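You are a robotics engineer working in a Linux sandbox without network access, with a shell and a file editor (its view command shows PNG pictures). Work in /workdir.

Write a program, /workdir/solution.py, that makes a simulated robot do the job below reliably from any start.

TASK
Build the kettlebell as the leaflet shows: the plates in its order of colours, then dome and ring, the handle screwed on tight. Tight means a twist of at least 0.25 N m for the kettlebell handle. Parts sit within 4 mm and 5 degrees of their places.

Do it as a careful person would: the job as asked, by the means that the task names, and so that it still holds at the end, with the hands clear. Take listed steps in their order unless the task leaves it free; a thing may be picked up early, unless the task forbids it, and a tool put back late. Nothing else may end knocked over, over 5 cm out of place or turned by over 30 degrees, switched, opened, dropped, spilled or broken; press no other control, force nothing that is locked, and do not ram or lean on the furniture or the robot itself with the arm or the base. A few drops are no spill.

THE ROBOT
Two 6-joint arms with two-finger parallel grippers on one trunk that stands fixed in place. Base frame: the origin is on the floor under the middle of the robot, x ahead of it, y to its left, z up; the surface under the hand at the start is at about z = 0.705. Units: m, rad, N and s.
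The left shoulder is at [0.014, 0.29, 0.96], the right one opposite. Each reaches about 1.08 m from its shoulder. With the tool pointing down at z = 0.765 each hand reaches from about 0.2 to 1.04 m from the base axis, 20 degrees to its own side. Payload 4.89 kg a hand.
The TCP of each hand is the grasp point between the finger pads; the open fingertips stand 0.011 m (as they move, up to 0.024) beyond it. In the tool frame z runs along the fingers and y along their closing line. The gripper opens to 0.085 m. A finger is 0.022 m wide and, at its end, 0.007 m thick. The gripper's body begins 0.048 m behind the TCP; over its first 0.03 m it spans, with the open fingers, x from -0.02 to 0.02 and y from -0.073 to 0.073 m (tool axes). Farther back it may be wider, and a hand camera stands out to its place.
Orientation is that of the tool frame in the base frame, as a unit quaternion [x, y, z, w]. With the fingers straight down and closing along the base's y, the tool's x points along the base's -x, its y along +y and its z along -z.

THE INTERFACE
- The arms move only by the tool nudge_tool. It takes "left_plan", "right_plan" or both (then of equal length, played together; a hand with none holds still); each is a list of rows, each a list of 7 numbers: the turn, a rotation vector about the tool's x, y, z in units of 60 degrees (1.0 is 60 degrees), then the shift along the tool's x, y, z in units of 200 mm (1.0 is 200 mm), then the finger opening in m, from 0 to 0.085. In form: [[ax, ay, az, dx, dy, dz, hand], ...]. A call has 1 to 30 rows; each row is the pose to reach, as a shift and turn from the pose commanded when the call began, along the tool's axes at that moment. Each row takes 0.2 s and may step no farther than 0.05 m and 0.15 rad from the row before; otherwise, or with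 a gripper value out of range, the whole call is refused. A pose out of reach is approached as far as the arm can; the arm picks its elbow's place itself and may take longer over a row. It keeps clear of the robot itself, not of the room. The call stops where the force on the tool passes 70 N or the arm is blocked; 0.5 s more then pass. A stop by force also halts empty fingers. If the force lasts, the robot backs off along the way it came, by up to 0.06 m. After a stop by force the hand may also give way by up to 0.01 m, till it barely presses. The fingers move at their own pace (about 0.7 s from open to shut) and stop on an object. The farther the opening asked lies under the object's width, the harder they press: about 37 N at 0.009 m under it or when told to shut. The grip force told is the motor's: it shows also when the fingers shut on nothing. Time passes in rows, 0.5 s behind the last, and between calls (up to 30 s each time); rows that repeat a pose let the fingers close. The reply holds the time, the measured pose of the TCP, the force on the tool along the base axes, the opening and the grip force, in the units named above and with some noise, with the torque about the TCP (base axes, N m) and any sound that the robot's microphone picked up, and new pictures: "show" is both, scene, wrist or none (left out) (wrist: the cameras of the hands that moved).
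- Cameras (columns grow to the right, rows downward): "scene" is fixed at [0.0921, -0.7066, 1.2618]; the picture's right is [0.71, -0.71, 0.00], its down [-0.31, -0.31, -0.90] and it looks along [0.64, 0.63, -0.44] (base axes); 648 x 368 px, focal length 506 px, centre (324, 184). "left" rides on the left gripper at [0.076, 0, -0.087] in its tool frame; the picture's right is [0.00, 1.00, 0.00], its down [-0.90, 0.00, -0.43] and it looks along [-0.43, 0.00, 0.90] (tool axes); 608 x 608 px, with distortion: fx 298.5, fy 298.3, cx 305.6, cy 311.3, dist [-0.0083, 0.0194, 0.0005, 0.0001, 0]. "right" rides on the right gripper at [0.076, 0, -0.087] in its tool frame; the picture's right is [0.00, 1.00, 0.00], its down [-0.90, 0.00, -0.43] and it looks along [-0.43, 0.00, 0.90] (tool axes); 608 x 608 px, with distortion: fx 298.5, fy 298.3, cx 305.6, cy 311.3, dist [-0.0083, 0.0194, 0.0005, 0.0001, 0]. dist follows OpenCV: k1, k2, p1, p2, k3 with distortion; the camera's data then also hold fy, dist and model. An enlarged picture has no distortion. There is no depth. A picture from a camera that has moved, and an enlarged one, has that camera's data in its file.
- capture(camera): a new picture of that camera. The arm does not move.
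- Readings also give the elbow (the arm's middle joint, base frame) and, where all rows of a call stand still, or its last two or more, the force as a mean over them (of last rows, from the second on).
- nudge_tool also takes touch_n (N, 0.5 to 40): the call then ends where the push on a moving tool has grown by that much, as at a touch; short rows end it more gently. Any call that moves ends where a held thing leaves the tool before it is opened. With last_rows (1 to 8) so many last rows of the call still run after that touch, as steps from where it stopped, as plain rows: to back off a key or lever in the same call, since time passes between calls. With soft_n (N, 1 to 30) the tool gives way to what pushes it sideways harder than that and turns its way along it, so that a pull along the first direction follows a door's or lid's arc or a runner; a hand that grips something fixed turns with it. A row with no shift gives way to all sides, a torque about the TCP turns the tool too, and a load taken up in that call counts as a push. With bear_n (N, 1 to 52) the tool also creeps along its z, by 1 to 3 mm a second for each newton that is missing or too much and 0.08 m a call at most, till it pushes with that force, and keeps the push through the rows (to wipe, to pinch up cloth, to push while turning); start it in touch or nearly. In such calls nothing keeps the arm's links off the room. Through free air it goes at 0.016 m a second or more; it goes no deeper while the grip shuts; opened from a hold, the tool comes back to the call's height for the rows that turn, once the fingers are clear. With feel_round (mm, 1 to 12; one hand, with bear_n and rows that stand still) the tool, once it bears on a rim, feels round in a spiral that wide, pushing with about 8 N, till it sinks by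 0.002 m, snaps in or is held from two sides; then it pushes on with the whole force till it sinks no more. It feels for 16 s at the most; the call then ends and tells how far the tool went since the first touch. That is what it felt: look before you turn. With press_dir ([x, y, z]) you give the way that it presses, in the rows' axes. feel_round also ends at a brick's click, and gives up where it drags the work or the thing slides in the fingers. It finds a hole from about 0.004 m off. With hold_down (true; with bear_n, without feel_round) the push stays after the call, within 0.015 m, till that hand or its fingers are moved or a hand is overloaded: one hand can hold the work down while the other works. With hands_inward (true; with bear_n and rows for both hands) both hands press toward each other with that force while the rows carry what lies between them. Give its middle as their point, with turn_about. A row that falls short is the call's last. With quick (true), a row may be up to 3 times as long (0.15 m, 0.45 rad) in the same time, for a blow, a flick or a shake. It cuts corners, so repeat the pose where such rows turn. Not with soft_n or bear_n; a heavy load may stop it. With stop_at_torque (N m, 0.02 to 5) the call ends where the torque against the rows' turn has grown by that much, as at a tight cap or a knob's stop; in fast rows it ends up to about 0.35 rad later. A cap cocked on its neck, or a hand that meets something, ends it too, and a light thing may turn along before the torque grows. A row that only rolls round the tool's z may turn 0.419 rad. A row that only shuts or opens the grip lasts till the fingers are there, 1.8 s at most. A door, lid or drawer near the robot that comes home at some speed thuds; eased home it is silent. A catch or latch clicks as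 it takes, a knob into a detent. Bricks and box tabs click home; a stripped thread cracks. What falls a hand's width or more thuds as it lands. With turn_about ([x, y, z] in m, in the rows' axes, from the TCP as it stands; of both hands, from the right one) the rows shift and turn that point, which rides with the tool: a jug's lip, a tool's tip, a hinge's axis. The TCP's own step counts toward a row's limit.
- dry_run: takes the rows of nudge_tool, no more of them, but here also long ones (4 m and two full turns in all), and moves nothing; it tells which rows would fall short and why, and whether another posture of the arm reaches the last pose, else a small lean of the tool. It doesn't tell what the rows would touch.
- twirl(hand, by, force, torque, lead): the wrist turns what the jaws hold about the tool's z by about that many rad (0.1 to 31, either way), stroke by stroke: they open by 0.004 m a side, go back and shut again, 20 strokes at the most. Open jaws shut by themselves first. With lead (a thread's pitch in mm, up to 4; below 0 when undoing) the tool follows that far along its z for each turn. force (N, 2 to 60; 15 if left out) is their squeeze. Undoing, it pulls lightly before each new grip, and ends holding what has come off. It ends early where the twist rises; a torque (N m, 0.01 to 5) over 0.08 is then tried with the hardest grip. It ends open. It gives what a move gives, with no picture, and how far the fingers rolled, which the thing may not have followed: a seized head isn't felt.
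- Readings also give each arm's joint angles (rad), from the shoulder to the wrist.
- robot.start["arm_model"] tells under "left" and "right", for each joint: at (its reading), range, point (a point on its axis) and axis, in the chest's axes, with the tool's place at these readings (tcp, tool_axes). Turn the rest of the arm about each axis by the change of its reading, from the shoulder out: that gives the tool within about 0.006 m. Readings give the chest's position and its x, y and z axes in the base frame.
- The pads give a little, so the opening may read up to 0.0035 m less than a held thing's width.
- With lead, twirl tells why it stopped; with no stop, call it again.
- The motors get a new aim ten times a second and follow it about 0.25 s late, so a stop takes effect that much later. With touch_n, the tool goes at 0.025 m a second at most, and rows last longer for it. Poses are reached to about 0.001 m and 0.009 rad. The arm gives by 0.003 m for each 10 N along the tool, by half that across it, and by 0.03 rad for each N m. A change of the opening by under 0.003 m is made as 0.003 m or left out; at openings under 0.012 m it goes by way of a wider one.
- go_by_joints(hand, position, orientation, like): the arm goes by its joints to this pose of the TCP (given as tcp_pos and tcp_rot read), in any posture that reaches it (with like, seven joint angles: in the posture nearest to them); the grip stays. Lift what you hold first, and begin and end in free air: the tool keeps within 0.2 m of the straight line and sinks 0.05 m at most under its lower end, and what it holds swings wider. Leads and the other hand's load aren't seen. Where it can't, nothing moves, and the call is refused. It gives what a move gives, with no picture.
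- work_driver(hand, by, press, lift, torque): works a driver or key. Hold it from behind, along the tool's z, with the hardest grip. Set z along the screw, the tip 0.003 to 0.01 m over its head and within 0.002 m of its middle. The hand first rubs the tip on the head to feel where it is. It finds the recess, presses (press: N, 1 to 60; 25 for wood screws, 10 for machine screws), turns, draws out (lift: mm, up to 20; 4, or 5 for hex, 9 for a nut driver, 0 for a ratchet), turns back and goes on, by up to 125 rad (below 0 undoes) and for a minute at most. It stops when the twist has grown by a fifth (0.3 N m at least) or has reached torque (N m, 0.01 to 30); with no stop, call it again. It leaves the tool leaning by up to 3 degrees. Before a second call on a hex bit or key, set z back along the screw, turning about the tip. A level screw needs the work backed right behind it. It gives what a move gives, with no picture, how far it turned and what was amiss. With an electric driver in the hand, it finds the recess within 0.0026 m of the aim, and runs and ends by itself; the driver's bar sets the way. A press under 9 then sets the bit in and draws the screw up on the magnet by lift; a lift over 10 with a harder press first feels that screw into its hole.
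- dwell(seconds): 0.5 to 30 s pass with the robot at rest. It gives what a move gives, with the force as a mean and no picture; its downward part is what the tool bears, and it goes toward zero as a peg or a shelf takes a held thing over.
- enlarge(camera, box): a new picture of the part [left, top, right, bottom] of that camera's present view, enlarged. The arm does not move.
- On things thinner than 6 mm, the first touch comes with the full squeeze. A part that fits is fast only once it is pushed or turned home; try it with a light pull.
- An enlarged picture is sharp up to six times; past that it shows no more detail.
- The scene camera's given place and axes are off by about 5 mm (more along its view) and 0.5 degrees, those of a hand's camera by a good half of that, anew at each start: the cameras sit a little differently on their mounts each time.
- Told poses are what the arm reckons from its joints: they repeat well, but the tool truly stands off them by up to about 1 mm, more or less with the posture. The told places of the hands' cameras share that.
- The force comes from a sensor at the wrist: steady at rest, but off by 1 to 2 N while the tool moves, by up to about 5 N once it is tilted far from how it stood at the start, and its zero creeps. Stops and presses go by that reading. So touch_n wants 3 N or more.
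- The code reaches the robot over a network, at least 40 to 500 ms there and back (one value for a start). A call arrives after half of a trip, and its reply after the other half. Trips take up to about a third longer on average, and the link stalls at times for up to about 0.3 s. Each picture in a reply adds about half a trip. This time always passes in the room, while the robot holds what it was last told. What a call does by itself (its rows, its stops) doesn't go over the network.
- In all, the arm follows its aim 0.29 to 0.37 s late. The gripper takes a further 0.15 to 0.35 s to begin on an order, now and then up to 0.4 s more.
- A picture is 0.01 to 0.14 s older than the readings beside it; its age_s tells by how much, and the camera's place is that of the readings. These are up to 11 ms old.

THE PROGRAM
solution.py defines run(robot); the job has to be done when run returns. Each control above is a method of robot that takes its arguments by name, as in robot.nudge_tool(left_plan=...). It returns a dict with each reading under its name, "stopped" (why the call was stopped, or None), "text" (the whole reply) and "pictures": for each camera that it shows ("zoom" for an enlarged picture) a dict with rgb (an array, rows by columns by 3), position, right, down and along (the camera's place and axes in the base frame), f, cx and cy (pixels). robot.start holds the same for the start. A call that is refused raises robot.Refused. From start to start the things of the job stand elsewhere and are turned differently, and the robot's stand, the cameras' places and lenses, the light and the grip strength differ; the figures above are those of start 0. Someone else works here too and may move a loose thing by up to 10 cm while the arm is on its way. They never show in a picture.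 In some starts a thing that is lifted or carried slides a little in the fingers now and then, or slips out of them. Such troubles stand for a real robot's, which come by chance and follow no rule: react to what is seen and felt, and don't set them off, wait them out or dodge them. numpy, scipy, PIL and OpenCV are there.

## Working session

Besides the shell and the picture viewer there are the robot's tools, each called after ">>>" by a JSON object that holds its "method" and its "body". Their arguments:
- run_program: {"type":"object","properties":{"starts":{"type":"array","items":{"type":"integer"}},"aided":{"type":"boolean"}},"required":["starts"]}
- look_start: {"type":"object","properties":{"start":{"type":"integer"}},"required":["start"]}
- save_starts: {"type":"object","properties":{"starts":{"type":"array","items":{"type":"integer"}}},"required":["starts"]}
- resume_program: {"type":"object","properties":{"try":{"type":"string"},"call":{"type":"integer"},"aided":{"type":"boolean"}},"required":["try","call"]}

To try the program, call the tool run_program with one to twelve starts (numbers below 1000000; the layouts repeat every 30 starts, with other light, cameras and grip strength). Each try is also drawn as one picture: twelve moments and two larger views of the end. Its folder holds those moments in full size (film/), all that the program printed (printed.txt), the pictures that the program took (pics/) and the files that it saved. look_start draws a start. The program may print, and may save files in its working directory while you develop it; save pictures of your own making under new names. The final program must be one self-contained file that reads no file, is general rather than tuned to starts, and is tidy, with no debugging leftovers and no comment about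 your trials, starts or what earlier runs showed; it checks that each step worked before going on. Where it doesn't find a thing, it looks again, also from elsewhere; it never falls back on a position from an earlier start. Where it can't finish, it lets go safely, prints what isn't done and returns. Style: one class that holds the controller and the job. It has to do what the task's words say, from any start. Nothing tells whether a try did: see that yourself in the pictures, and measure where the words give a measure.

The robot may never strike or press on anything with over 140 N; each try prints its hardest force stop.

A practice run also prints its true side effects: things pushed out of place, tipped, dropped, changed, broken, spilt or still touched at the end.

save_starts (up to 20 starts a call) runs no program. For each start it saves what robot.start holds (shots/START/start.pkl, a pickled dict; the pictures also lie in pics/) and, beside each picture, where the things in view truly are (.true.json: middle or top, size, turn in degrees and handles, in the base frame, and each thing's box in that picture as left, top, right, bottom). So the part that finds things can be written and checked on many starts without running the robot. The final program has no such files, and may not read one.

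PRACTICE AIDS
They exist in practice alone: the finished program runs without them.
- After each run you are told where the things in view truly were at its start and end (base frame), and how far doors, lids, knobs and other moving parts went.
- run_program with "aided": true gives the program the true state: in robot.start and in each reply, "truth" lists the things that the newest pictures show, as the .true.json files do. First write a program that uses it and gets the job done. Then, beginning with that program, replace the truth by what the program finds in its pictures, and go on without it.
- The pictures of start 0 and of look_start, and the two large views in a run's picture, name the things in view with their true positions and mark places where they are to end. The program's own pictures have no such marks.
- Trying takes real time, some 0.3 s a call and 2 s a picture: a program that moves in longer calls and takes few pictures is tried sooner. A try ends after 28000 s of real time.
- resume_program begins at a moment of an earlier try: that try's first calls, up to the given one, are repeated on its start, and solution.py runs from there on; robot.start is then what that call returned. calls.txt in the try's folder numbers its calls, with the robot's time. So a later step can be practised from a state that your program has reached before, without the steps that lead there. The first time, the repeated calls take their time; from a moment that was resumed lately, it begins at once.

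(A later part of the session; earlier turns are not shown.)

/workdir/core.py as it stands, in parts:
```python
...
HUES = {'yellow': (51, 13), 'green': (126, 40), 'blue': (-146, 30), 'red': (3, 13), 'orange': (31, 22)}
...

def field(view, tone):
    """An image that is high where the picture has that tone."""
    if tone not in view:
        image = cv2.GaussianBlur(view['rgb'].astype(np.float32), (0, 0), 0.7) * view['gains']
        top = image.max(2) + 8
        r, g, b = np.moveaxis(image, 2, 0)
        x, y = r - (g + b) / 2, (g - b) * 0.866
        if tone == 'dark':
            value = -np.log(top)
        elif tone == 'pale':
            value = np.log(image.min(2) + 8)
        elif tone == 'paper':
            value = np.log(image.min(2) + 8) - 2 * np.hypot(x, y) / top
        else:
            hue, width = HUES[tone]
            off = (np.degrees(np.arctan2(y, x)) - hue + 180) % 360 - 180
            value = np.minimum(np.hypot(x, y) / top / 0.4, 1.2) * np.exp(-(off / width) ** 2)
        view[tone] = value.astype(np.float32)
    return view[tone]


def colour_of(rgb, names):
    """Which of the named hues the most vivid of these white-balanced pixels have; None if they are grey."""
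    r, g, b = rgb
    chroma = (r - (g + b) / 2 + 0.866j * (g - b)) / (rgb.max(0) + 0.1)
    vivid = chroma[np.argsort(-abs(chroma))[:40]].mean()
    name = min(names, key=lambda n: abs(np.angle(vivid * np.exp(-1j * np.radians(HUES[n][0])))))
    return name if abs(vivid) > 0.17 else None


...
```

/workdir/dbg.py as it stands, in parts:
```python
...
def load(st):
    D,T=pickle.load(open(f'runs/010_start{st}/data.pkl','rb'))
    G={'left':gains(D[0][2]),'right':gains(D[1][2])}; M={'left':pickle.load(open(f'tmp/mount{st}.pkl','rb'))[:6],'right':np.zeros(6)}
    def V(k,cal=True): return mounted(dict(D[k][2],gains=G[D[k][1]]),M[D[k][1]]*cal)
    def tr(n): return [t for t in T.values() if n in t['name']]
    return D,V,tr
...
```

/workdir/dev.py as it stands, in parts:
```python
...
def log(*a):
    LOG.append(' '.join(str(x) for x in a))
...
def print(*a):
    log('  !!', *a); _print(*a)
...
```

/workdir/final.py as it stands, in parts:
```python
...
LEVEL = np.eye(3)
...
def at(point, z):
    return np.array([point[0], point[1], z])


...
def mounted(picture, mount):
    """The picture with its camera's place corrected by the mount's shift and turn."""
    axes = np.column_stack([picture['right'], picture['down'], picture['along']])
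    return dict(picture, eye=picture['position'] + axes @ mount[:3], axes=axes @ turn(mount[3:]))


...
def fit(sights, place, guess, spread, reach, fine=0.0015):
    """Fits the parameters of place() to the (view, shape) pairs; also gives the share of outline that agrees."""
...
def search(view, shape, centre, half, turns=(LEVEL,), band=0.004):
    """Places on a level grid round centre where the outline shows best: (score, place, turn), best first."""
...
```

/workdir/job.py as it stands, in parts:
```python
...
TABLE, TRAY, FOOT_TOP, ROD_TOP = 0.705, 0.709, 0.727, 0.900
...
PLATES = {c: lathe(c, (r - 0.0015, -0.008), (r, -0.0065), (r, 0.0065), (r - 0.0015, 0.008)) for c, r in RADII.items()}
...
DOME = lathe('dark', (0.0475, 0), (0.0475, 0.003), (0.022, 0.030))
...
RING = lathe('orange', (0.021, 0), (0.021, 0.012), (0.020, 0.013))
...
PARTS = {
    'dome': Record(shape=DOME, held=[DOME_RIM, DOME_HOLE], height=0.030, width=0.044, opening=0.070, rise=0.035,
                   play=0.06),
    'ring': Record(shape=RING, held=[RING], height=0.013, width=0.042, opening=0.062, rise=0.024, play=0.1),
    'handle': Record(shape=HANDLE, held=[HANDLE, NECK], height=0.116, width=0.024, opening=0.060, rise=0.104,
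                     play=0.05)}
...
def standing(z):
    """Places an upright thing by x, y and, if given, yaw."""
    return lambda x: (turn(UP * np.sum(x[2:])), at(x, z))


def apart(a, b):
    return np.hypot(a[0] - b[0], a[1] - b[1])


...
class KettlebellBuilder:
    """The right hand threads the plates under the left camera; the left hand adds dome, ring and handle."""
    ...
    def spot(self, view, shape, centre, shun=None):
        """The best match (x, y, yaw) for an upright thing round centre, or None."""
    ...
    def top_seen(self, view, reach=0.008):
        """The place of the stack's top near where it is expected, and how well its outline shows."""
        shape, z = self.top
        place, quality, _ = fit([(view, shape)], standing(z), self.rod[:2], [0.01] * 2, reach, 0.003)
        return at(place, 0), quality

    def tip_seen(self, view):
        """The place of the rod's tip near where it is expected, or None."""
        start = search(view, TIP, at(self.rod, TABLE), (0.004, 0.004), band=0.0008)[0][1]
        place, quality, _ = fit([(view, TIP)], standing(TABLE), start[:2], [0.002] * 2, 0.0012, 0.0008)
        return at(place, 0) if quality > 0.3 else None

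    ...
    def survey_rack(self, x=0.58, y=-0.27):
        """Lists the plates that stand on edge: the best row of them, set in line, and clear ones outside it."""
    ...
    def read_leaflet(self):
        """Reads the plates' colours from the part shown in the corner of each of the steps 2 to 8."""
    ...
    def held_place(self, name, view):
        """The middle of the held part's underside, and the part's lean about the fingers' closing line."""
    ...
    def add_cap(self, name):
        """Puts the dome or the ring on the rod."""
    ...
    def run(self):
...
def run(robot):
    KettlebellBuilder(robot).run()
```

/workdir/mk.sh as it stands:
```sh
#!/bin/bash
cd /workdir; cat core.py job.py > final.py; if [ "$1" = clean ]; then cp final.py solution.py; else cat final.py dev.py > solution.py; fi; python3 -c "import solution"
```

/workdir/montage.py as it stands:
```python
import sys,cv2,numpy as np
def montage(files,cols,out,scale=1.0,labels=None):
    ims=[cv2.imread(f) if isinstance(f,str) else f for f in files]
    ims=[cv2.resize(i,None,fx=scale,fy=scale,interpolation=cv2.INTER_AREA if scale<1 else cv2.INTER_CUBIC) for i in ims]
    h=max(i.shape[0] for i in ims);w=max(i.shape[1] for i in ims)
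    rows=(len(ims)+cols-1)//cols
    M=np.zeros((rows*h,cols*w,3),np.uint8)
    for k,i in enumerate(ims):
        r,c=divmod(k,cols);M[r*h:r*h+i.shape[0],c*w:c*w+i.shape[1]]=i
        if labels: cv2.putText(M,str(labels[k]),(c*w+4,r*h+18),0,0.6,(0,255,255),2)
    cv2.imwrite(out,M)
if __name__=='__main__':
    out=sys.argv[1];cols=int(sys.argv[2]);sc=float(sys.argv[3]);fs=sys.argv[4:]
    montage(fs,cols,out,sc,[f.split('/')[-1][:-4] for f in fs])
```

View /workdir/tmp/a.png

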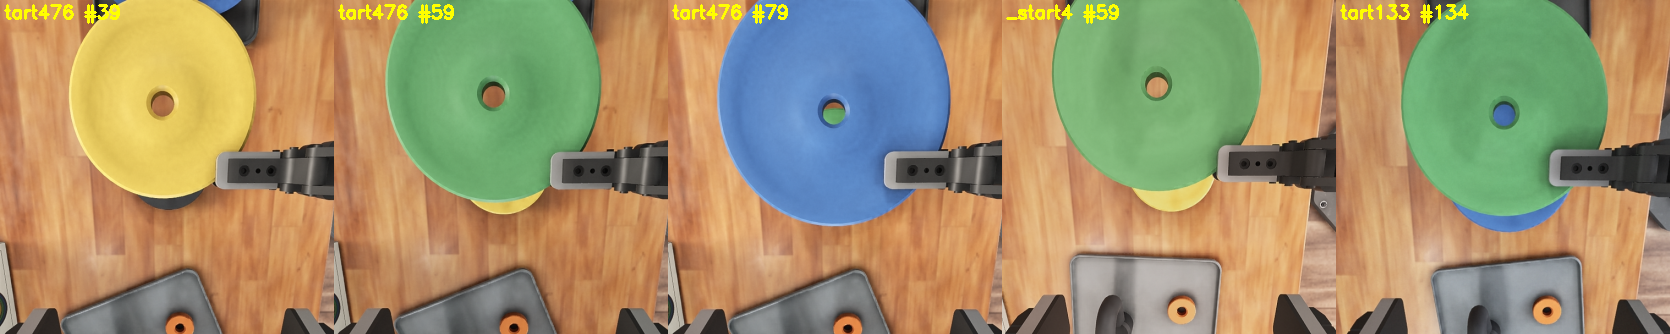

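>>> {"method": "save_starts", "body": {"starts": [1000,1001,1002,1003,1004,1005,1006,1007,1008,1009,1010,1011,1012,1013,1014,1015,1016,1017,1018,1019]}}

```text
shots/1000: start.pkl, pics/000_scene.true.json, pics/000_right.true.json, pics/000_left.true.json
shots/1001: start.pkl, pics/000_scene.true.json, pics/000_right.true.json, pics/000_left.true.json
shots/1002: start.pkl, pics/000_scene.true.json, pics/000_right.true.json, pics/000_left.true.json
shots/1003: start.pkl, pics/000_scene.true.json, pics/000_right.true.json, pics/000_left.true.json
shots/1004: start.pkl, pics/000_scene.true.json, pics/000_right.true.json, pics/000_left.true.json
shots/1005: start.pkl, pics/000_scene.true.json, pics/000_right.true.json, pics/000_left.true.json
shots/1006: start.pkl, pics/000_scene.true.json, pics/000_right.true.json, pics/000_left.true.json
shots/1007: start.pkl, pics/000_scene.true.json, pics/000_right.true.json, pics/000_left.true.json
shots/1008: start.pkl, pics/000_scene.true.json, pics/000_right.true.json, pics/000_left.true.json
shots/1009: start.pkl, pics/000_scene.true.json, pics/000_right.true.json, pics/000_left.true.json
shots/1010: start.pkl, pics/000_scene.true.json, pics/000_right.true.json, pics/000_left.true.json
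shots/1011: start.pkl, pics/000_scene.true.json, pics/000_right.true.json, pics/000_left.true.json
shots/1012: start.pkl, pics/000_scene.true.json, pics/000_right.true.json, pics/000_left.true.json
shots/1013: start.pkl, pics/000_scene.true.json, pics/000_right.true.json, pics/000_left.true.json
shots/1014: start.pkl, pics/000_scene.true.json, pics/000_right.true.json, pics/000_left.true.json
shots/1015: start.pkl, pics/000_scene.true.json, pics/000_right.true.json, pics/000_left.true.json
shots/1016: start.pkl, pics/000_scene.true.json, pics/000_right.true.json, pics/000_left.true.json
shots/1017: start.pkl, pics/000_scene.true.json, pics/000_right.true.json, pics/000_left.true.json
shots/1018: start.pkl, pics/000_scene.true.json, pics/000_right.true.json, pics/000_left.true.json
shots/1019: start.pkl, pics/000_scene.true.json, pics/000_right.true.json, pics/000_left.true.json
```

>>> {"method": "save_starts", "body": {"starts": [1020,1021,1022,1023,1024,1025,1026,1027,1028,1029,1030,1031,1032,1033,1034,1035,1036,1037,1038,1039]}}

```text
shots/1020: start.pkl, pics/000_scene.true.json, pics/000_right.true.json, pics/000_left.true.json
shots/1021: start.pkl, pics/000_scene.true.json, pics/000_right.true.json, pics/000_left.true.json
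shots/1022: start.pkl, pics/000_scene.true.json, pics/000_right.true.json, pics/000_left.true.json
shots/1023: start.pkl, pics/000_scene.true.json, pics/000_right.true.json, pics/000_left.true.json
shots/1024: start.pkl, pics/000_scene.true.json, pics/000_right.true.json, pics/000_left.true.json
shots/1025: start.pkl, pics/000_scene.true.json, pics/000_right.true.json, pics/000_left.true.json
shots/1026: start.pkl, pics/000_scene.true.json, pics/000_right.true.json, pics/000_left.true.json
shots/1027: start.pkl, pics/000_scene.true.json, pics/000_right.true.json, pics/000_left.true.json
shots/1028: start.pkl, pics/000_scene.true.json, pics/000_right.true.json, pics/000_left.true.json
shots/1029: start.pkl, pics/000_scene.true.json, pics/000_right.true.json, pics/000_left.true.json
shots/1030: start.pkl, pics/000_scene.true.json, pics/000_right.true.json, pics/000_left.true.json
shots/1031: start.pkl, pics/000_scene.true.json, pics/000_right.true.json, pics/000_left.true.json
shots/1032: start.pkl, pics/000_scene.true.json, pics/000_right.true.json, pics/000_left.true.json
shots/1033: start.pkl, pics/000_scene.true.json, pics/000_right.true.json, pics/000_left.true.json
shots/1034: start.pkl, pics/000_scene.true.json, pics/000_right.true.json, pics/000_left.true.json
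shots/1035: start.pkl, pics/000_scene.true.json, pics/000_right.true.json, pics/000_left.true.json
shots/1036: start.pkl, pics/000_scene.true.json, pics/000_right.true.json, pics/000_left.true.json
shots/1037: start.pkl, pics/000_scene.true.json, pics/000_right.true.json, pics/000_left.true.json
shots/1038: start.pkl, pics/000_scene.true.json, pics/000_right.true.json, pics/000_left.true.json
shots/1039: start.pkl, pics/000_scene.true.json, pics/000_right.true.json, pics/000_left.true.json
```

>>> {"method": "save_starts", "body": {"starts": [1040,1041,1042,1043,1044,1045,1046,1047,1048,1049,1050,1051,1052,1053,1054,1055,1056,1057,1058,1059]}}

```text
shots/1040: start.pkl, pics/000_scene.true.json, pics/000_right.true.json, pics/000_left.true.json
shots/1041: start.pkl, pics/000_scene.true.json, pics/000_right.true.json, pics/000_left.true.json
shots/1042: start.pkl, pics/000_scene.true.json, pics/000_right.true.json, pics/000_left.true.json
shots/1043: start.pkl, pics/000_scene.true.json, pics/000_right.true.json, pics/000_left.true.json
shots/1044: start.pkl, pics/000_scene.true.json, pics/000_right.true.json, pics/000_left.true.json
shots/1045: start.pkl, pics/000_scene.true.json, pics/000_right.true.json, pics/000_left.true.json
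shots/1046: start.pkl, pics/000_scene.true.json, pics/000_right.true.json, pics/000_left.true.json
shots/1047: start.pkl, pics/000_scene.true.json, pics/000_right.true.json, pics/000_left.true.json
shots/1048: start.pkl, pics/000_scene.true.json, pics/000_right.true.json, pics/000_left.true.json
shots/1049: start.pkl, pics/000_scene.true.json, pics/000_right.true.json, pics/000_left.true.json
shots/1050: start.pkl, pics/000_scene.true.json, pics/000_right.true.json, pics/000_left.true.json
shots/1051: start.pkl, pics/000_scene.true.json, pics/000_right.true.json, pics/000_left.true.json
shots/1052: start.pkl, pics/000_scene.true.json, pics/000_right.true.json, pics/000_left.true.json
shots/1053: start.pkl, pics/000_scene.true.json, pics/000_right.true.json, pics/000_left.true.json
shots/1054: start.pkl, pics/000_scene.true.json, pics/000_right.true.json, pics/000_left.true.json
shots/1055: start.pkl, pics/000_scene.true.json, pics/000_right.true.json, pics/000_left.true.json
shots/1056: start.pkl, pics/000_scene.true.json, pics/000_right.true.json, pics/000_left.true.json
shots/1057: start.pkl, pics/000_scene.true.json, pics/000_right.true.json, pics/000_left.true.json
shots/1058: start.pkl, pics/000_scene.true.json, pics/000_right.true.json, pics/000_left.true.json
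shots/1059: start.pkl, pics/000_scene.true.json, pics/000_right.true.json, pics/000_left.true.json
```

>>> {"method": "save_starts", "body": {"starts": [1060,1061,1062,1063,1064,1065,1066,1067,1068,1069,1070,1071,1072,1073,1074,1075,1076,1077,1078,512]}}

```text
shots/1060: start.pkl, pics/000_scene.true.json, pics/000_right.true.json, pics/000_left.true.json
shots/1061: start.pkl, pics/000_scene.true.json, pics/000_right.true.json, pics/000_left.true.json
shots/1062: start.pkl, pics/000_scene.true.json, pics/000_right.true.json, pics/000_left.true.json
shots/1063: start.pkl, pics/000_scene.true.json, pics/000_right.true.json, pics/000_left.true.json
shots/1064: start.pkl, pics/000_scene.true.json, pics/000_right.true.json, pics/000_left.true.json
shots/1065: start.pkl, pics/000_scene.true.json, pics/000_right.true.json, pics/000_left.true.json
shots/1066: start.pkl, pics/000_scene.true.json, pics/000_right.true.json, pics/000_left.true.json
shots/1067: start.pkl, pics/000_scene.true.json, pics/000_right.true.json, pics/000_left.true.json
shots/1068: start.pkl, pics/000_scene.true.json, pics/000_right.true.json, pics/000_left.true.json
shots/1069: start.pkl, pics/000_scene.true.json, pics/000_right.true.json, pics/000_left.true.json
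shots/1070: start.pkl, pics/000_scene.true.json, pics/000_right.true.json, pics/000_left.true.json
shots/1071: start.pkl, pics/000_scene.true.json, pics/000_right.true.json, pics/000_left.true.json
shots/1072: start.pkl, pics/000_scene.true.json, pics/000_right.true.json, pics/000_left.true.json
shots/1073: start.pkl, pics/000_scene.true.json, pics/000_right.true.json, pics/000_left.true.json
shots/1074: start.pkl, pics/000_scene.true.json, pics/000_right.true.json, pics/000_left.true.json
shots/1075: start.pkl, pics/000_scene.true.json, pics/000_right.true.json, pics/000_left.true.json
shots/1076: start.pkl, pics/000_scene.true.json, pics/000_right.true.json, pics/000_left.true.json
shots/1077: start.pkl, pics/000_scene.true.json, pics/000_right.true.json, pics/000_left.true.json
shots/1078: start.pkl, pics/000_scene.true.json, pics/000_right.true.json, pics/000_left.true.json
shots/512: start.pkl, pics/000_scene.true.json, pics/000_right.true.json, pics/000_left.true.json
```

```bash
cd /workdir && cat > expo2.py <<'E'
import glob,pickle,numpy as np,cv2
from montage import montage
rows=[]
for d in glob.glob('shots/*/start.pkl'):
    S=pickle.load(open(d,'rb')); st=int(d.split('/')[1])
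    for h in ('left','right'):
        im=S['pictures'][h]['rgb']; t=im[:350].reshape(-1,3).astype(float)
        wood=t[(t[:,0]>t[:,2]*1.3)&(t[:,0]>t[:,1])]
        g=np.median(im[580:600,270:340].reshape(-1,3),0)
        rows.append((st,h,np.percentile(wood[:,1],75),(t.max(1)>=252).mean(),g,im))
ims=[];lab=[]
for h in ('left','right'):
    r=sorted([x for x in rows if x[1]==h],key=lambda x:x[2])
    print(h,'G75 percentiles',np.percentile([x[2] for x in r],[0,5,25,50,75,90,95,100]))
    for x in r[:3]+r[-8:]: print('  ',x[0],x[2],round(x[3],2),x[4])
    for x in r[:1]+r[-4:]: ims.append(np.ascontiguousarray(x[5][...,::-1])); lab.append(f'{x[0]} {h}')
    r=sorted(r,key=lambda x:(x[4][0]+4)/(x[4][2]+4)); print(' cast',[(x[0],round((x[4][0]+4)/(x[4][2]+4),2)) for x in r[:3]+r[-3:]])
montage(ims,5,'tmp/a.png',0.5,lab)
E
python3 expo2.py
```

```text
left G75 percentiles [100.   113.45 145.5  162.   176.75 192.   198.55 222.  ]
   16 100.0 0.0 [39. 38. 38.]
   1015 103.0 0.0 [43. 37. 34.]
   1029 107.0 0.0 [39. 41. 44.]
   1043 196.0 0.18 [78. 77. 74.]
   18 198.0 0.18 [91. 87. 75.]
   1005 199.0 0.19 [ 93.  97. 116.]
   1010 199.0 0.33 [105. 106. 113.]
   12 199.0 0.31 [77. 74. 73.]
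   1063 200.0 0.45 [94. 89. 88.]
   14 201.0 0.31 [97. 94. 94.]
   512 222.0 0.59 [83. 78. 72.]
 cast [(1005, np.float64(0.81)), (1075, np.float64(0.82)), (1028, np.float64(0.85)), (1016, np.float64(1.22)), (1015, np.float64(1.24)), (1026, np.float64(1.36))]
right G75 percentiles [ 96.   106.   135.   156.   167.75 176.   179.   221.  ]
   1015 96.0 0.0 [40. 37. 35.]
   1045 96.0 0.0 [40. 40. 42.]
   1075 97.0 0.0 [44. 46. 52.]
   18 178.0 0.02 [76. 71. 66.]
   1035 179.0 0.16 [103. 100. 102.]
   1007 179.0 0.1 [51. 49. 47.]
   1021 183.0 0.17 [83. 79. 77.]
   3 184.0 0.1 [71. 70. 72.]
   1010 188.0 0.24 [83. 81. 83.]
   512 191.0 0.17 [66. 63. 59.]
   1047 221.0 0.54 [106. 105. 103.]
 cast [(1034, np.float64(0.85)), (1075, np.float64(0.86)), (1057, np.float64(0.88)), (1025, np.float64(1.27)), (26, np.float64(1.29)), (10, np.float64(1.3))]
```

View /workdir/tmp/a.png

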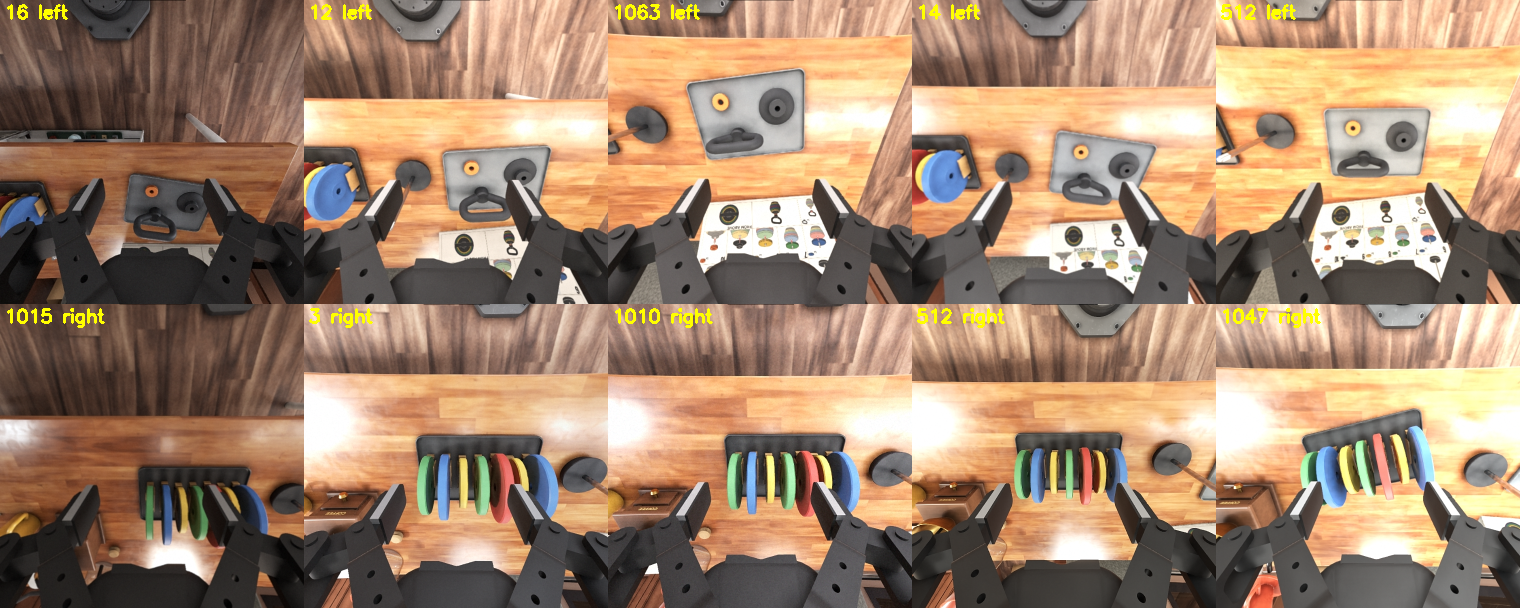

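```bash
cd /workdir && nproc && sed -n 300,340p job.py && cat > reg.py <<'E'
"""replays recorded pictures at another exposure: reg.py LEVEL [kinds]"""
import sys,glob,re,pickle,numpy as np,cv2,collections
from multiprocessing import Pool
cv2.setNumThreads(1)
import final as F
from final import *
LEVEL_G=float(sys.argv[1]); KINDS=sys.argv[2].split(',') if len(sys.argv)>2 else None
def vec(l): return np.array(re.search(r'\[(.*?)\]',l).group(1).split(),float)
def one(run):
    P,CK=pickle.load(open(run+'/data.pkl','rb')); L=open(run+'/log.txt').read().split('\n'); out=[]
    after={}; n=None; step={}; cur=''
    for l in L:
        if l.startswith('===='): cur=l.split()[1]
        if l.startswith('#'): n=int(l.split()[0][1:]); after[n]=[]; step[n]=cur
        elif n and l.startswith('     fit'): after[n].append(l)
    gain={}
    for h,key in (('left','survey<survey_parts'),('right','survey<survey_rack')):
        im=cv2.imdecode([p for p in P.values() if key in p['where']][0]['jpg'],1)[:350].reshape(-1,3).astype(float)
        wood=im[(im[:,0]>im[:,2]*1.3)&(im[:,0]>im[:,1])]; gain[h]=LEVEL_G/np.percentile(wood[:,1],75) if LEVEL_G else 1
        if LEVEL_G>150: gain[h]=max(gain[h],1)
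    def V(k,g=None):
        p=dict(P[k]); p['rgb']=np.clip(cv2.imdecode(p['jpg'],1)*float(g or gain[p['hand']]),0,255).astype(np.uint8); return mounted(p,p['mount'])
    def builder(k):
        b=KettlebellBuilder.__new__(KettlebellBuilder); c=[c for c in CK if c<k]
        if c: vars(b).update(pickle.loads(CK[max(c)]))
        b.rod=P[k]['rod']; b.misses=[]; b.pose=lambda h:P[k]['pose']; b.holds=lambda *a:True; return b
    def rec(kind,k,err,q): out.append((kind,run[5:],k,err*1000,q))
    def want(kind): return KINDS is None or kind in KINDS
    grips={}
    for k,p in P.items():
        if p['where'].startswith('grip_part') and float(after[k][0].split('q=')[1])>.52: grips.setdefault(step[k],vec(after[k][0]))
    if run.endswith('019_start512'): grips["add_cap('ring',)"]=np.array([.675,.347,0])
    seen=set()
    for k,p in P.items():
        w=p['where']; A=after.get(k,[])
        if w.startswith('centre_plate') and want('centre') and step[k] and (step[k],max(c for c in CK if c<k)) not in seen:
            seen.add((step[k],max(c for c in CK if c<k)))
            col=A[0].split()[2]; ref=vec(A[0]); v=V(k)
            if float(A[0].split('q=')[1])<.35: ref=at(p['rod'],0)
            s=search(v,PLATES[col],at(p['rod'],.922),(.06,.06),band=.003)[0]
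            x,q,_=fit([(v,PLATES[col])],lambda x:(LEVEL,x),s[1],[.005]*3,.005,.001); rec('centre '+col,k,apart(x,ref),q); rec('centre-search '+col,k,apart(s[1],ref),s[0])
        if w.startswith('survey<survey_parts<take_part') and want('spot') and step[k] in grips and step[k] not in seen:
            seen.add(step[k]); name='handle' if 'handle' in step[k] else step[k].split("'")[1]
            b=builder(k); v=V(k); v=dict(v,rgb=v['rgb'][:350]); x=b.spot(v,PARTS[name].shape,np.array([.76,.3,TRAY]),b.rod)
            hits=search(v,PARTS[name].shape,np.array([.76,.3,TRAY]),(.25,.3)) if name!='handle' else None
            m=(max([h[0] for h in hits if apart(h[1],grips[step[k]])<.015]+[0])-max(h[0] for h in hits if apart(h[1],grips[step[k]])>.03 and apart(h[1],b.rod)>.08)) if hits else 1
            rec('spot '+name,k,1 if x is None else apart(x,grips[step[k]]),m)
        if w.startswith('grip_part<take_part') and want('grip') and float(A[0].split('q=')[1])>.52:
            name='handle' if 'handle' in step[k] else step[k].split("'")[1]; ref=vec(A[0])
            x,q,_=fit([(V(k),PARTS[name].shape)],standing(TRAY),ref+[.002,-.002,.05],[.01,.01,.1],.008,.002); rec('grip '+name,k,apart(x,ref),q)
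        if w.startswith('view_rod<seated') and want('seated') and A and float(A[0].split('q=')[1])>.4:
            b=builder(k); tone=A[0].split()[2]; ref=vec(A[0]); sh=PLATES.get(tone) or (RING if tone=='orange' else DOME)
            x,q,_=fit([(V(k),sh)],lambda x:(LEVEL,x),at(b.rod,b.height+(.008 if tone in PLATES else 0)),[.005,.005,.02],.005,.002); rec('seated '+tone,k,np.linalg.norm(x-ref),q)
        if (w.startswith('view_rod<watch_rod') or 'set_on_rod' in w) and want('top') and A and 'top_seen' in A[0] and float(A[0].split('q=')[1])>.3:
            b=builder(k); v=V(k); x,q=b.top_seen(v); rec(f"top {p['hand']} {'watch' if 'watch' in w else 'set'} "+b.top[0]['tone'],k,apart(x,vec(A[0])),q)
            if len(A)>1 and 'tip_seen' in A[1]:
                t=b.tip_seen(v); rec('tip '+b.top[0]['tone'],k,1 if t is None else apart(t,vec(A[1])),1)
            if len(A)>1 and 'held_place' in A[1] and p['hand']=='left':
                name=step[k].split("'")[1]; got=[]; f0=F.fit
                def spy(*a,**kw): r=f0(*a,**kw); got.append(r); return r
                F.fit=spy
                try: b.held_place(name,v)
                except RuntimeError: pass
                F.fit=f0; rec('held '+name,k,np.linalg.norm((got[0][0]-vec(A[1]))[:2]),got[0][1])
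        if w.startswith('view_rod<add_plate') and want('top'):
            b=builder(k); t=b.tip_seen(V(k)); rec('through '+step[k].split("'")[1],k,1 if t is None else apart(t,b.rod),1)
        if w.startswith('survey<survey_rack<set_up') and want('rack') and 'rack' not in seen and p['mount'].any():
            seen.add('rack'); b=builder(k); v=V(k); b.rack=[]; b.survey=lambda *a:dict(v,rgb=v['rgb'][:350]); b.survey_rack()
            ref=pickle.loads(CK[min(c for c in CK if c>=k)])['rack']
            for r in ref: rec('rack '+r.colour,k,min([apart(r.centre,a.centre) for a in b.rack if a.colour==r.colour]+[1]),1)
            rec('rack count',k,abs(len(b.rack)-7)/100,1)
    if want('leaflet'):
        ks=[k for k,p in P.items() if p['where'].startswith('read_leaflet')][:2]; b=builder(ks[0]); it=iter(ks)
        b.travel=lambda *a:None; b.aimed=lambda *a:None; b.look=lambda *a:V(next(it)); F.print=lambda *a:None
        try: b.read_leaflet(); ok=b.order==['yellow','green','blue','red','blue','green','yellow']
        except Exception: ok=False
        rec('leaflet',ks[0],0 if ok else 1,1)
    return out
if __name__=='__main__':
    runs=[r[:-9] for r in sorted(glob.glob('runs/*/data.pkl')) if 16<=int(r[5:8])<=19]
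    with Pool(4) as pool: R=sum(pool.map(one,runs),[])
    G=collections.defaultdict(list)
    for r in R: G[r[0]].append(r)
    for k in sorted(G):
        g=G[k]; e=np.array([r[3] for r in g]); q=np.array([r[4] for r in g]); w=g[e.argmax()]; m=g[q.argmin()]
        print(f'{k:26s} n{len(g):3d} err med {np.median(e):4.1f} max {e.max():6.1f} ({w[1][4:]}#{w[2]}) >6mm:{(e>6).sum():2d}  q med {np.median(q):.2f} min {q.min():.2f} ({m[1][4:]}#{m[2]})')
E
export OMP_NUM_THREADS=1 OPENBLAS_NUM_THREADS=1; time python3 reg.py 240 2>&1 | tail -60
```

```text
2
            z, tried = TRAY + RADII[colour], []
            for score, place, R in search(view, shape, np.array([0.75, -0.25, z]), (0.25, 0.3), turns):
                if score > 0.4 and all(apart(place, other) > 0.05 for other in tried):
                    tried.append(place)
                    found, quality, _ = fit([(view, shape)], lambda x: (on_edge(x[2]), at(x, z)),
                                            [*place[:2], np.arctan2(-R[0, 2], R[1, 2])], [0.01, 0.01, 0.1],
                                            0.006, 0.002)
                    if quality > 0.25:
                        hits.append(Record(colour=colour, centre=at(found, z), yaw=found[2], merit=score + quality))
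        for hit in sorted(hits, key=lambda p: -p.merit):
            if not any(all(offset(p, hit.centre) < [0.11, 0.022]) for p in plates):
                plates.append(hit)
        return plates

    def survey_rack(self, x=0.58, y=-0.27):
        """Lists the plates that stand on edge: the best row of them, set in line, and clear ones outside it."""
        seen = self.plates_seen(self.survey('right', x, y))
        rows = [[p for p in seen if all(offset(first, p.centre) < [0.03, 0.26]) and abs(p.yaw - first.yaw) < 0.15]
                for first in seen]
        row = max(rows, key=lambda plates: sum(p.merit for p in plates), default=[])
        self.rack = [p for p in seen if p.merit > 1.4 or any(p is member for member in row)]
        if row:
            yaw = np.median([p.yaw for p in row])
            line = np.median([p.centre @ heading(yaw) for p in row])
            for plate in row:
                plate.yaw, plate.centre = yaw, plate.centre + heading(yaw) * (line - plate.centre @ heading(yaw))

    def survey_parts(self, wanted=None):
        """Finds the dome, the ring and the handle, as far as they are not yet on the rod."""
        for x, y in ((0.58, 0.3), (0.66, 0.2), (0.54, 0.42), (0.56, 0.05)):
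            view = self.survey('left', x, y)
            for name in self.places:
                self.places[name] = self.spot(view, PARTS[name].shape, np.array([0.75, y, TRAY]), shun=self.rod)
            if wanted is None or self.places[wanted] is not None:
                return
        raise RuntimeError(f'the {wanted} was not found')

    # ------------------------------------------------------------ getting ready

    def turn_right_hand_forward(self):
        """Puts the right arm into the posture in which its fingers point ahead."""
centre blue                n 56 err med  0.1 max    1.1 (start1#78) >6mm: 0  q med 0.80 min 0.56 (start476#79)
centre green               n 56 err med  0.1 max    1.3 (start268#147) >6mm: 0  q med 0.82 min 0.60 (start476#59)
centre red                 n 28 err med  0.2 max    0.8 (start16#105) >6mm: 0  q med 0.82 min 0.66 (start9#102)
centre yellow              n 60 err med  0.2 max   82.5 (start10#40) >6mm:14  q med 0.75 min 0.11 (start512#50)
centre-search blue         n 56 err med  1.6 max    2.8 (start341#117) >6mm: 0  q med 0.96 min 0.69 (start895#89)
centre-search green        n 56 err med  1.5 max    2.8 (start18#59) >6mm: 0  q med 0.94 min 0.69 (start476#59)
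centre-search red          n 28 err med  1.7 max    3.3 (start268#109) >6mm: 0  q med 0.96 min 0.84 (start14#104)
centre-search yellow       n 60 err med  2.4 max   81.6 (start10#40) >6mm:15  q med 0.67 min 0.31 (start18#39)
grip dome                  n 28 err med  0.1 max    0.1 (start17#165) >6mm: 0  q med 0.99 min 0.64 (start16#183)
grip handle                n 28 err med  0.0 max    0.1 (start0#238) >6mm: 0  q med 0.85 min 0.76 (start12#218)
grip ring                  n 30 err med  0.2 max    1.3 (start0#212) >6mm: 0  q med 0.73 min 0.52 (start19#224)
held dome                  n 14 err med  0.2 max    0.4 (start268#195) >6mm: 0  q med 0.87 min 0.81 (start659#193)
held ring                  n 13 err med  0.2 max    0.7 (start268#215) >6mm: 0  q med 0.79 min 0.70 (start15#214)
leaflet                    n 28 err med  0.0 max    0.0 (start18#4) >6mm: 0  q med 1.00 min 1.00 (start18#4)
rack blue                  n 56 err med  0.8 max  196.8 (start0#36) >6mm: 3  q med 1.00 min 1.00 (start18#28)
rack count                 n 28 err med  0.0 max   20.0 (start895#36) >6mm: 9  q med 1.00 min 1.00 (start18#28)
rack green                 n 56 err med  0.9 max  113.1 (start22#47) >6mm: 1  q med 1.00 min 1.00 (start18#28)
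rack red                   n 28 err med  0.8 max 1000.0 (start341#28) >6mm: 3  q med 1.00 min 1.00 (start18#28)
rack yellow                n 52 err med  0.9 max  120.1 (start9#28) >6mm: 8  q med 1.00 min 1.00 (start18#28)
seated blue                n 56 err med  0.1 max    4.1 (start0#97) >6mm: 0  q med 0.94 min 0.76 (start476#130)
seated dark                n 28 err med  0.3 max    0.6 (start659#198) >6mm: 0  q med 1.00 min 0.82 (start7#230)
seated green               n 56 err med  0.4 max    4.3 (start21#77) >6mm: 0  q med 0.99 min 0.74 (start476#68)
seated orange              n 27 err med  1.2 max   10.3 (start659#218) >6mm: 2  q med 1.00 min 0.86 (start659#218)
seated red                 n 28 err med  0.6 max    4.0 (start7#148) >6mm: 0  q med 0.94 min 0.71 (start10#111)
seated yellow              n 56 err med  1.0 max    9.0 (start659#56) >6mm: 1  q med 1.00 min 0.27 (start4#168)
spot dome                  n 28 err med  1.0 max    2.6 (start512#212) >6mm: 0  q med 0.41 min 0.15 (start16#179)
spot handle                n 27 err med  1.5 max 1000.0 (start0#229) >6mm: 1  q med 1.00 min 1.00 (start18#218)
spot ring                  n 28 err med  2.7 max 1000.0 (start17#181) >6mm:10  q med 0.08 min -0.34 (start18#197)
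through blue               n 28 err med  0.1 max    0.2 (start268#94) >6mm: 0  q med 1.00 min 1.00 (start15#93)
through green              n 28 err med  0.1 max    0.3 (start268#152) >6mm: 0  q med 1.00 min 1.00 (start15#73)
through red                n 14 err med  0.1 max    0.1 (start133#99) >6mm: 0  q med 1.00 min 1.00 (start15#115)
through yellow             n 28 err med  0.1 max    0.3 (start512#81) >6mm: 0  q med 1.00 min 1.00 (start15#53)
tip blue                   n 28 err med  0.0 max    0.1 (start21#106) >6mm: 0  q med 1.00 min 1.00 (start15#106)
tip dark                   n 31 err med  0.0 max    0.1 (start28#211) >6mm: 0  q med 1.00 min 1.00 (start15#46)
tip green                  n 28 err med  0.0 max    0.1 (start895#87) >6mm: 0  q med 1.00 min 1.00 (start15#86)
tip orange                 n 14 err med  0.0 max    0.1 (start268#221) >6mm: 0  q med 1.00 min 1.00 (start15#220)
tip red                    n 14 err med  0.0 max    0.1 (start268#125) >6mm: 0  q med 1.00 min 1.00 (start15#128)
tip yellow                 n 28 err med  0.0 max    0.1 (start659#65) >6mm: 0  q med 1.00 min 1.00 (start15#66)
top left set dark          n 13 err med  0.1 max    0.3 (start476#205) >6mm: 0  q med 0.79 min 0.75 (start476#205)
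top left set yellow        n 14 err med  0.2 max    0.6 (start659#193) >6mm: 0  q med 0.50 min 0.24 (start659#193)
top left watch blue        n 28 err med  0.3 max    0.7 (start268#107) >6mm: 0  q med 1.00 min 0.91 (start895#107)
top left watch dark        n 31 err med  0.0 max    0.1 (start724#214) >6mm: 0  q med 1.00 min 0.92 (start659#211)
top left watch green       n 28 err med  0.4 max    0.7 (start476#159) >6mm: 0  q med 1.00 min 0.97 (start17#75)
top left watch orange      n 14 err med  0.2 max    0.8 (start659#219) >6mm: 0  q med 1.00 min 0.95 (start659#219)
top left watch red         n 14 err med  0.1 max    0.4 (start724#130) >6mm: 0  q med 0.97 min 0.90 (start895#125)
top left watch yellow      n 28 err med  0.2 max    0.8 (start341#57) >6mm: 0  q med 0.74 min 0.30 (start659#191)
top right set orange       n 13 err med  0.3 max    0.4 (start133#220) >6mm: 0  q med 0.78 min 0.65 (start28#235)
top right watch orange     n 13 err med  0.1 max    0.2 (start895#262) >6mm: 0  q med 0.81 min 0.67 (start341#221)
real	3m18.029s
user	6m19.071s
sys	0m4.769s
```

```bash
cd /workdir && cp core.py core_v2.py && cp job.py job_v3.py && python3 - <<'E'
s=open('core.py').read()
a=s.index('def field(view, tone):'); b=s.index('def colour_of')
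new='''def chroma(r, g, b):
    """Colourfulness and hue, as the length and the angle of a complex number."""
    return r - (g + b) / 2 + 0.866j * (g - b)


def field(view, tone):
    """An image that is high where the picture has that tone."""
    if tone not in view:
        raw = cv2.GaussianBlur(view['rgb'].astype(np.float32), (0, 0), 0.7)
        image = raw * view['gains']
        r, g, b = np.moveaxis(image, 2, 0)
        if tone == 'dark':
            value = -np.log(image.max(2) + 8)
        elif tone == 'pale':
            value = np.log(image.min(2) + 8)
        elif tone == 'paper':
            value = np.log(image.min(2) + 8) - 2 * abs(chroma(r, g, b)) / (image.max(2) + 8)
        else:
            hue, width = np.radians(HUES[tone])
            # An overexposed red may be brighter than it reads: it is raised as far as the hue asks.
            overexposed = np.clip((raw[..., 0] - 240) / 10, 0, 1)
            r = np.clip((g + b) / 2 + 0.866 * (g - b) / np.tan(hue), r, r * (1 + 0.4 * overexposed))
            colour = chroma(r, g, b) * np.exp(-1j * hue) / (np.maximum(r, image.max(2)) + 8)
            value = np.minimum(abs(colour) / 0.4, 1.2) * np.exp(-(np.angle(colour) / width) ** 2)
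        view[tone] = value.astype(np.float32)
    return view[tone]


'''
s=s[:a]+new+s[b:]
s=s.replace('''    r, g, b = rgb
    chroma = (r - (g + b) / 2 + 0.866j * (g - b)) / (rgb.max(0) + 0.1)
    vivid = chroma[np.argsort(-abs(chroma))[:40]].mean()
''','''    colours = chroma(*rgb) / (rgb.max(0) + 0.1)
    vivid = colours[np.argsort(-abs(colours))[:40]].mean()
''')
open('core.py','w').write(s)
E
./mk.sh; export OMP_NUM_THREADS=1 OPENBLAS_NUM_THREADS=1; sed -i 's/Pool(4)/Pool(2)/' reg.py; python3 reg.py 240 2>&1 | grep -E 'yellow|ring|orange|rack|red|leaflet|handle|Error'
```

```text
centre red                 n 28 err med  0.1 max    0.3 (start0#108) >6mm: 0  q med 0.85 min 0.69 (start16#105)
centre yellow              n 60 err med  0.1 max    3.0 (start512#50) >6mm: 0  q med 0.84 min 0.57 (start9#40)
centre-search red          n 28 err med  1.4 max    2.7 (start17#95) >6mm: 0  q med 0.95 min 0.84 (start14#104)
centre-search yellow       n 60 err med  1.7 max    4.2 (start512#50) >6mm: 0  q med 0.90 min 0.66 (start7#47)
grip handle                n 28 err med  0.0 max    0.1 (start0#238) >6mm: 0  q med 0.85 min 0.76 (start12#218)
grip ring                  n 30 err med  0.1 max    1.1 (start7#237) >6mm: 0  q med 0.92 min 0.73 (start0#212)
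held ring                  n 13 err med  0.2 max    0.6 (start268#215) >6mm: 0  q med 0.82 min 0.70 (start15#214)
leaflet                    n 28 err med  0.0 max    0.0 (start18#4) >6mm: 0  q med 1.00 min 1.00 (start18#4)
rack blue                  n 56 err med  0.6 max  196.8 (start0#36) >6mm: 3  q med 1.00 min 1.00 (start18#28)
rack count                 n 28 err med  0.0 max   20.0 (start895#36) >6mm:10  q med 1.00 min 1.00 (start18#28)
rack green                 n 56 err med  0.6 max  113.0 (start22#47) >6mm: 1  q med 1.00 min 1.00 (start18#28)
rack red                   n 28 err med  0.5 max 1000.0 (start341#28) >6mm: 1  q med 1.00 min 1.00 (start18#28)
rack yellow                n 52 err med  0.7 max  119.7 (start895#36) >6mm: 3  q med 1.00 min 1.00 (start18#28)
seated orange              n 27 err med  0.5 max    6.9 (start10#211) >6mm: 1  q med 1.00 min 0.87 (start9#207)
seated red                 n 28 err med  0.4 max    1.3 (start512#149) >6mm: 0  q med 0.94 min 0.74 (start21#117)
seated yellow              n 56 err med  0.6 max    6.3 (start0#57) >6mm: 1  q med 1.00 min 0.79 (start4#168)
spot handle                n 27 err med  1.5 max 1000.0 (start0#229) >6mm: 1  q med 1.00 min 1.00 (start18#218)
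spot ring                  n 28 err med  1.5 max    4.2 (start512#232) >6mm: 0  q med 0.49 min 0.40 (start6#191)
through red                n 14 err med  0.1 max    0.1 (start133#99) >6mm: 0  q med 1.00 min 1.00 (start15#115)
through yellow             n 28 err med  0.1 max    0.3 (start512#81) >6mm: 0  q med 1.00 min 1.00 (start15#53)
tip orange                 n 14 err med  0.0 max    0.1 (start268#221) >6mm: 0  q med 1.00 min 1.00 (start15#220)
tip red                    n 14 err med  0.0 max    0.1 (start268#125) >6mm: 0  q med 1.00 min 1.00 (start15#128)
tip yellow                 n 28 err med  0.0 max    0.1 (start659#65) >6mm: 0  q med 1.00 min 1.00 (start15#66)
top left set yellow        n 14 err med  0.2 max    0.7 (start512#224) >6mm: 0  q med 0.51 min 0.41 (start659#193)
top left watch orange      n 14 err med  0.2 max    0.5 (start21#218) >6mm: 0  q med 1.00 min 1.00 (start15#220)
top left watch red         n 14 err med  0.2 max    0.3 (start21#126) >6mm: 0  q med 0.97 min 0.90 (start895#125)
top left watch yellow      n 28 err med  0.2 max    0.8 (start341#57) >6mm: 0  q med 0.83 min 0.67 (start19#210)
top right set orange       n 13 err med  0.1 max    0.3 (start268#237) >6mm: 0  q med 0.81 min 0.70 (start341#223)
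top right watch orange     n 13 err med  0.1 max    0.1 (start133#218) >6mm: 0  q med 0.82 min 0.70 (start341#221)
```

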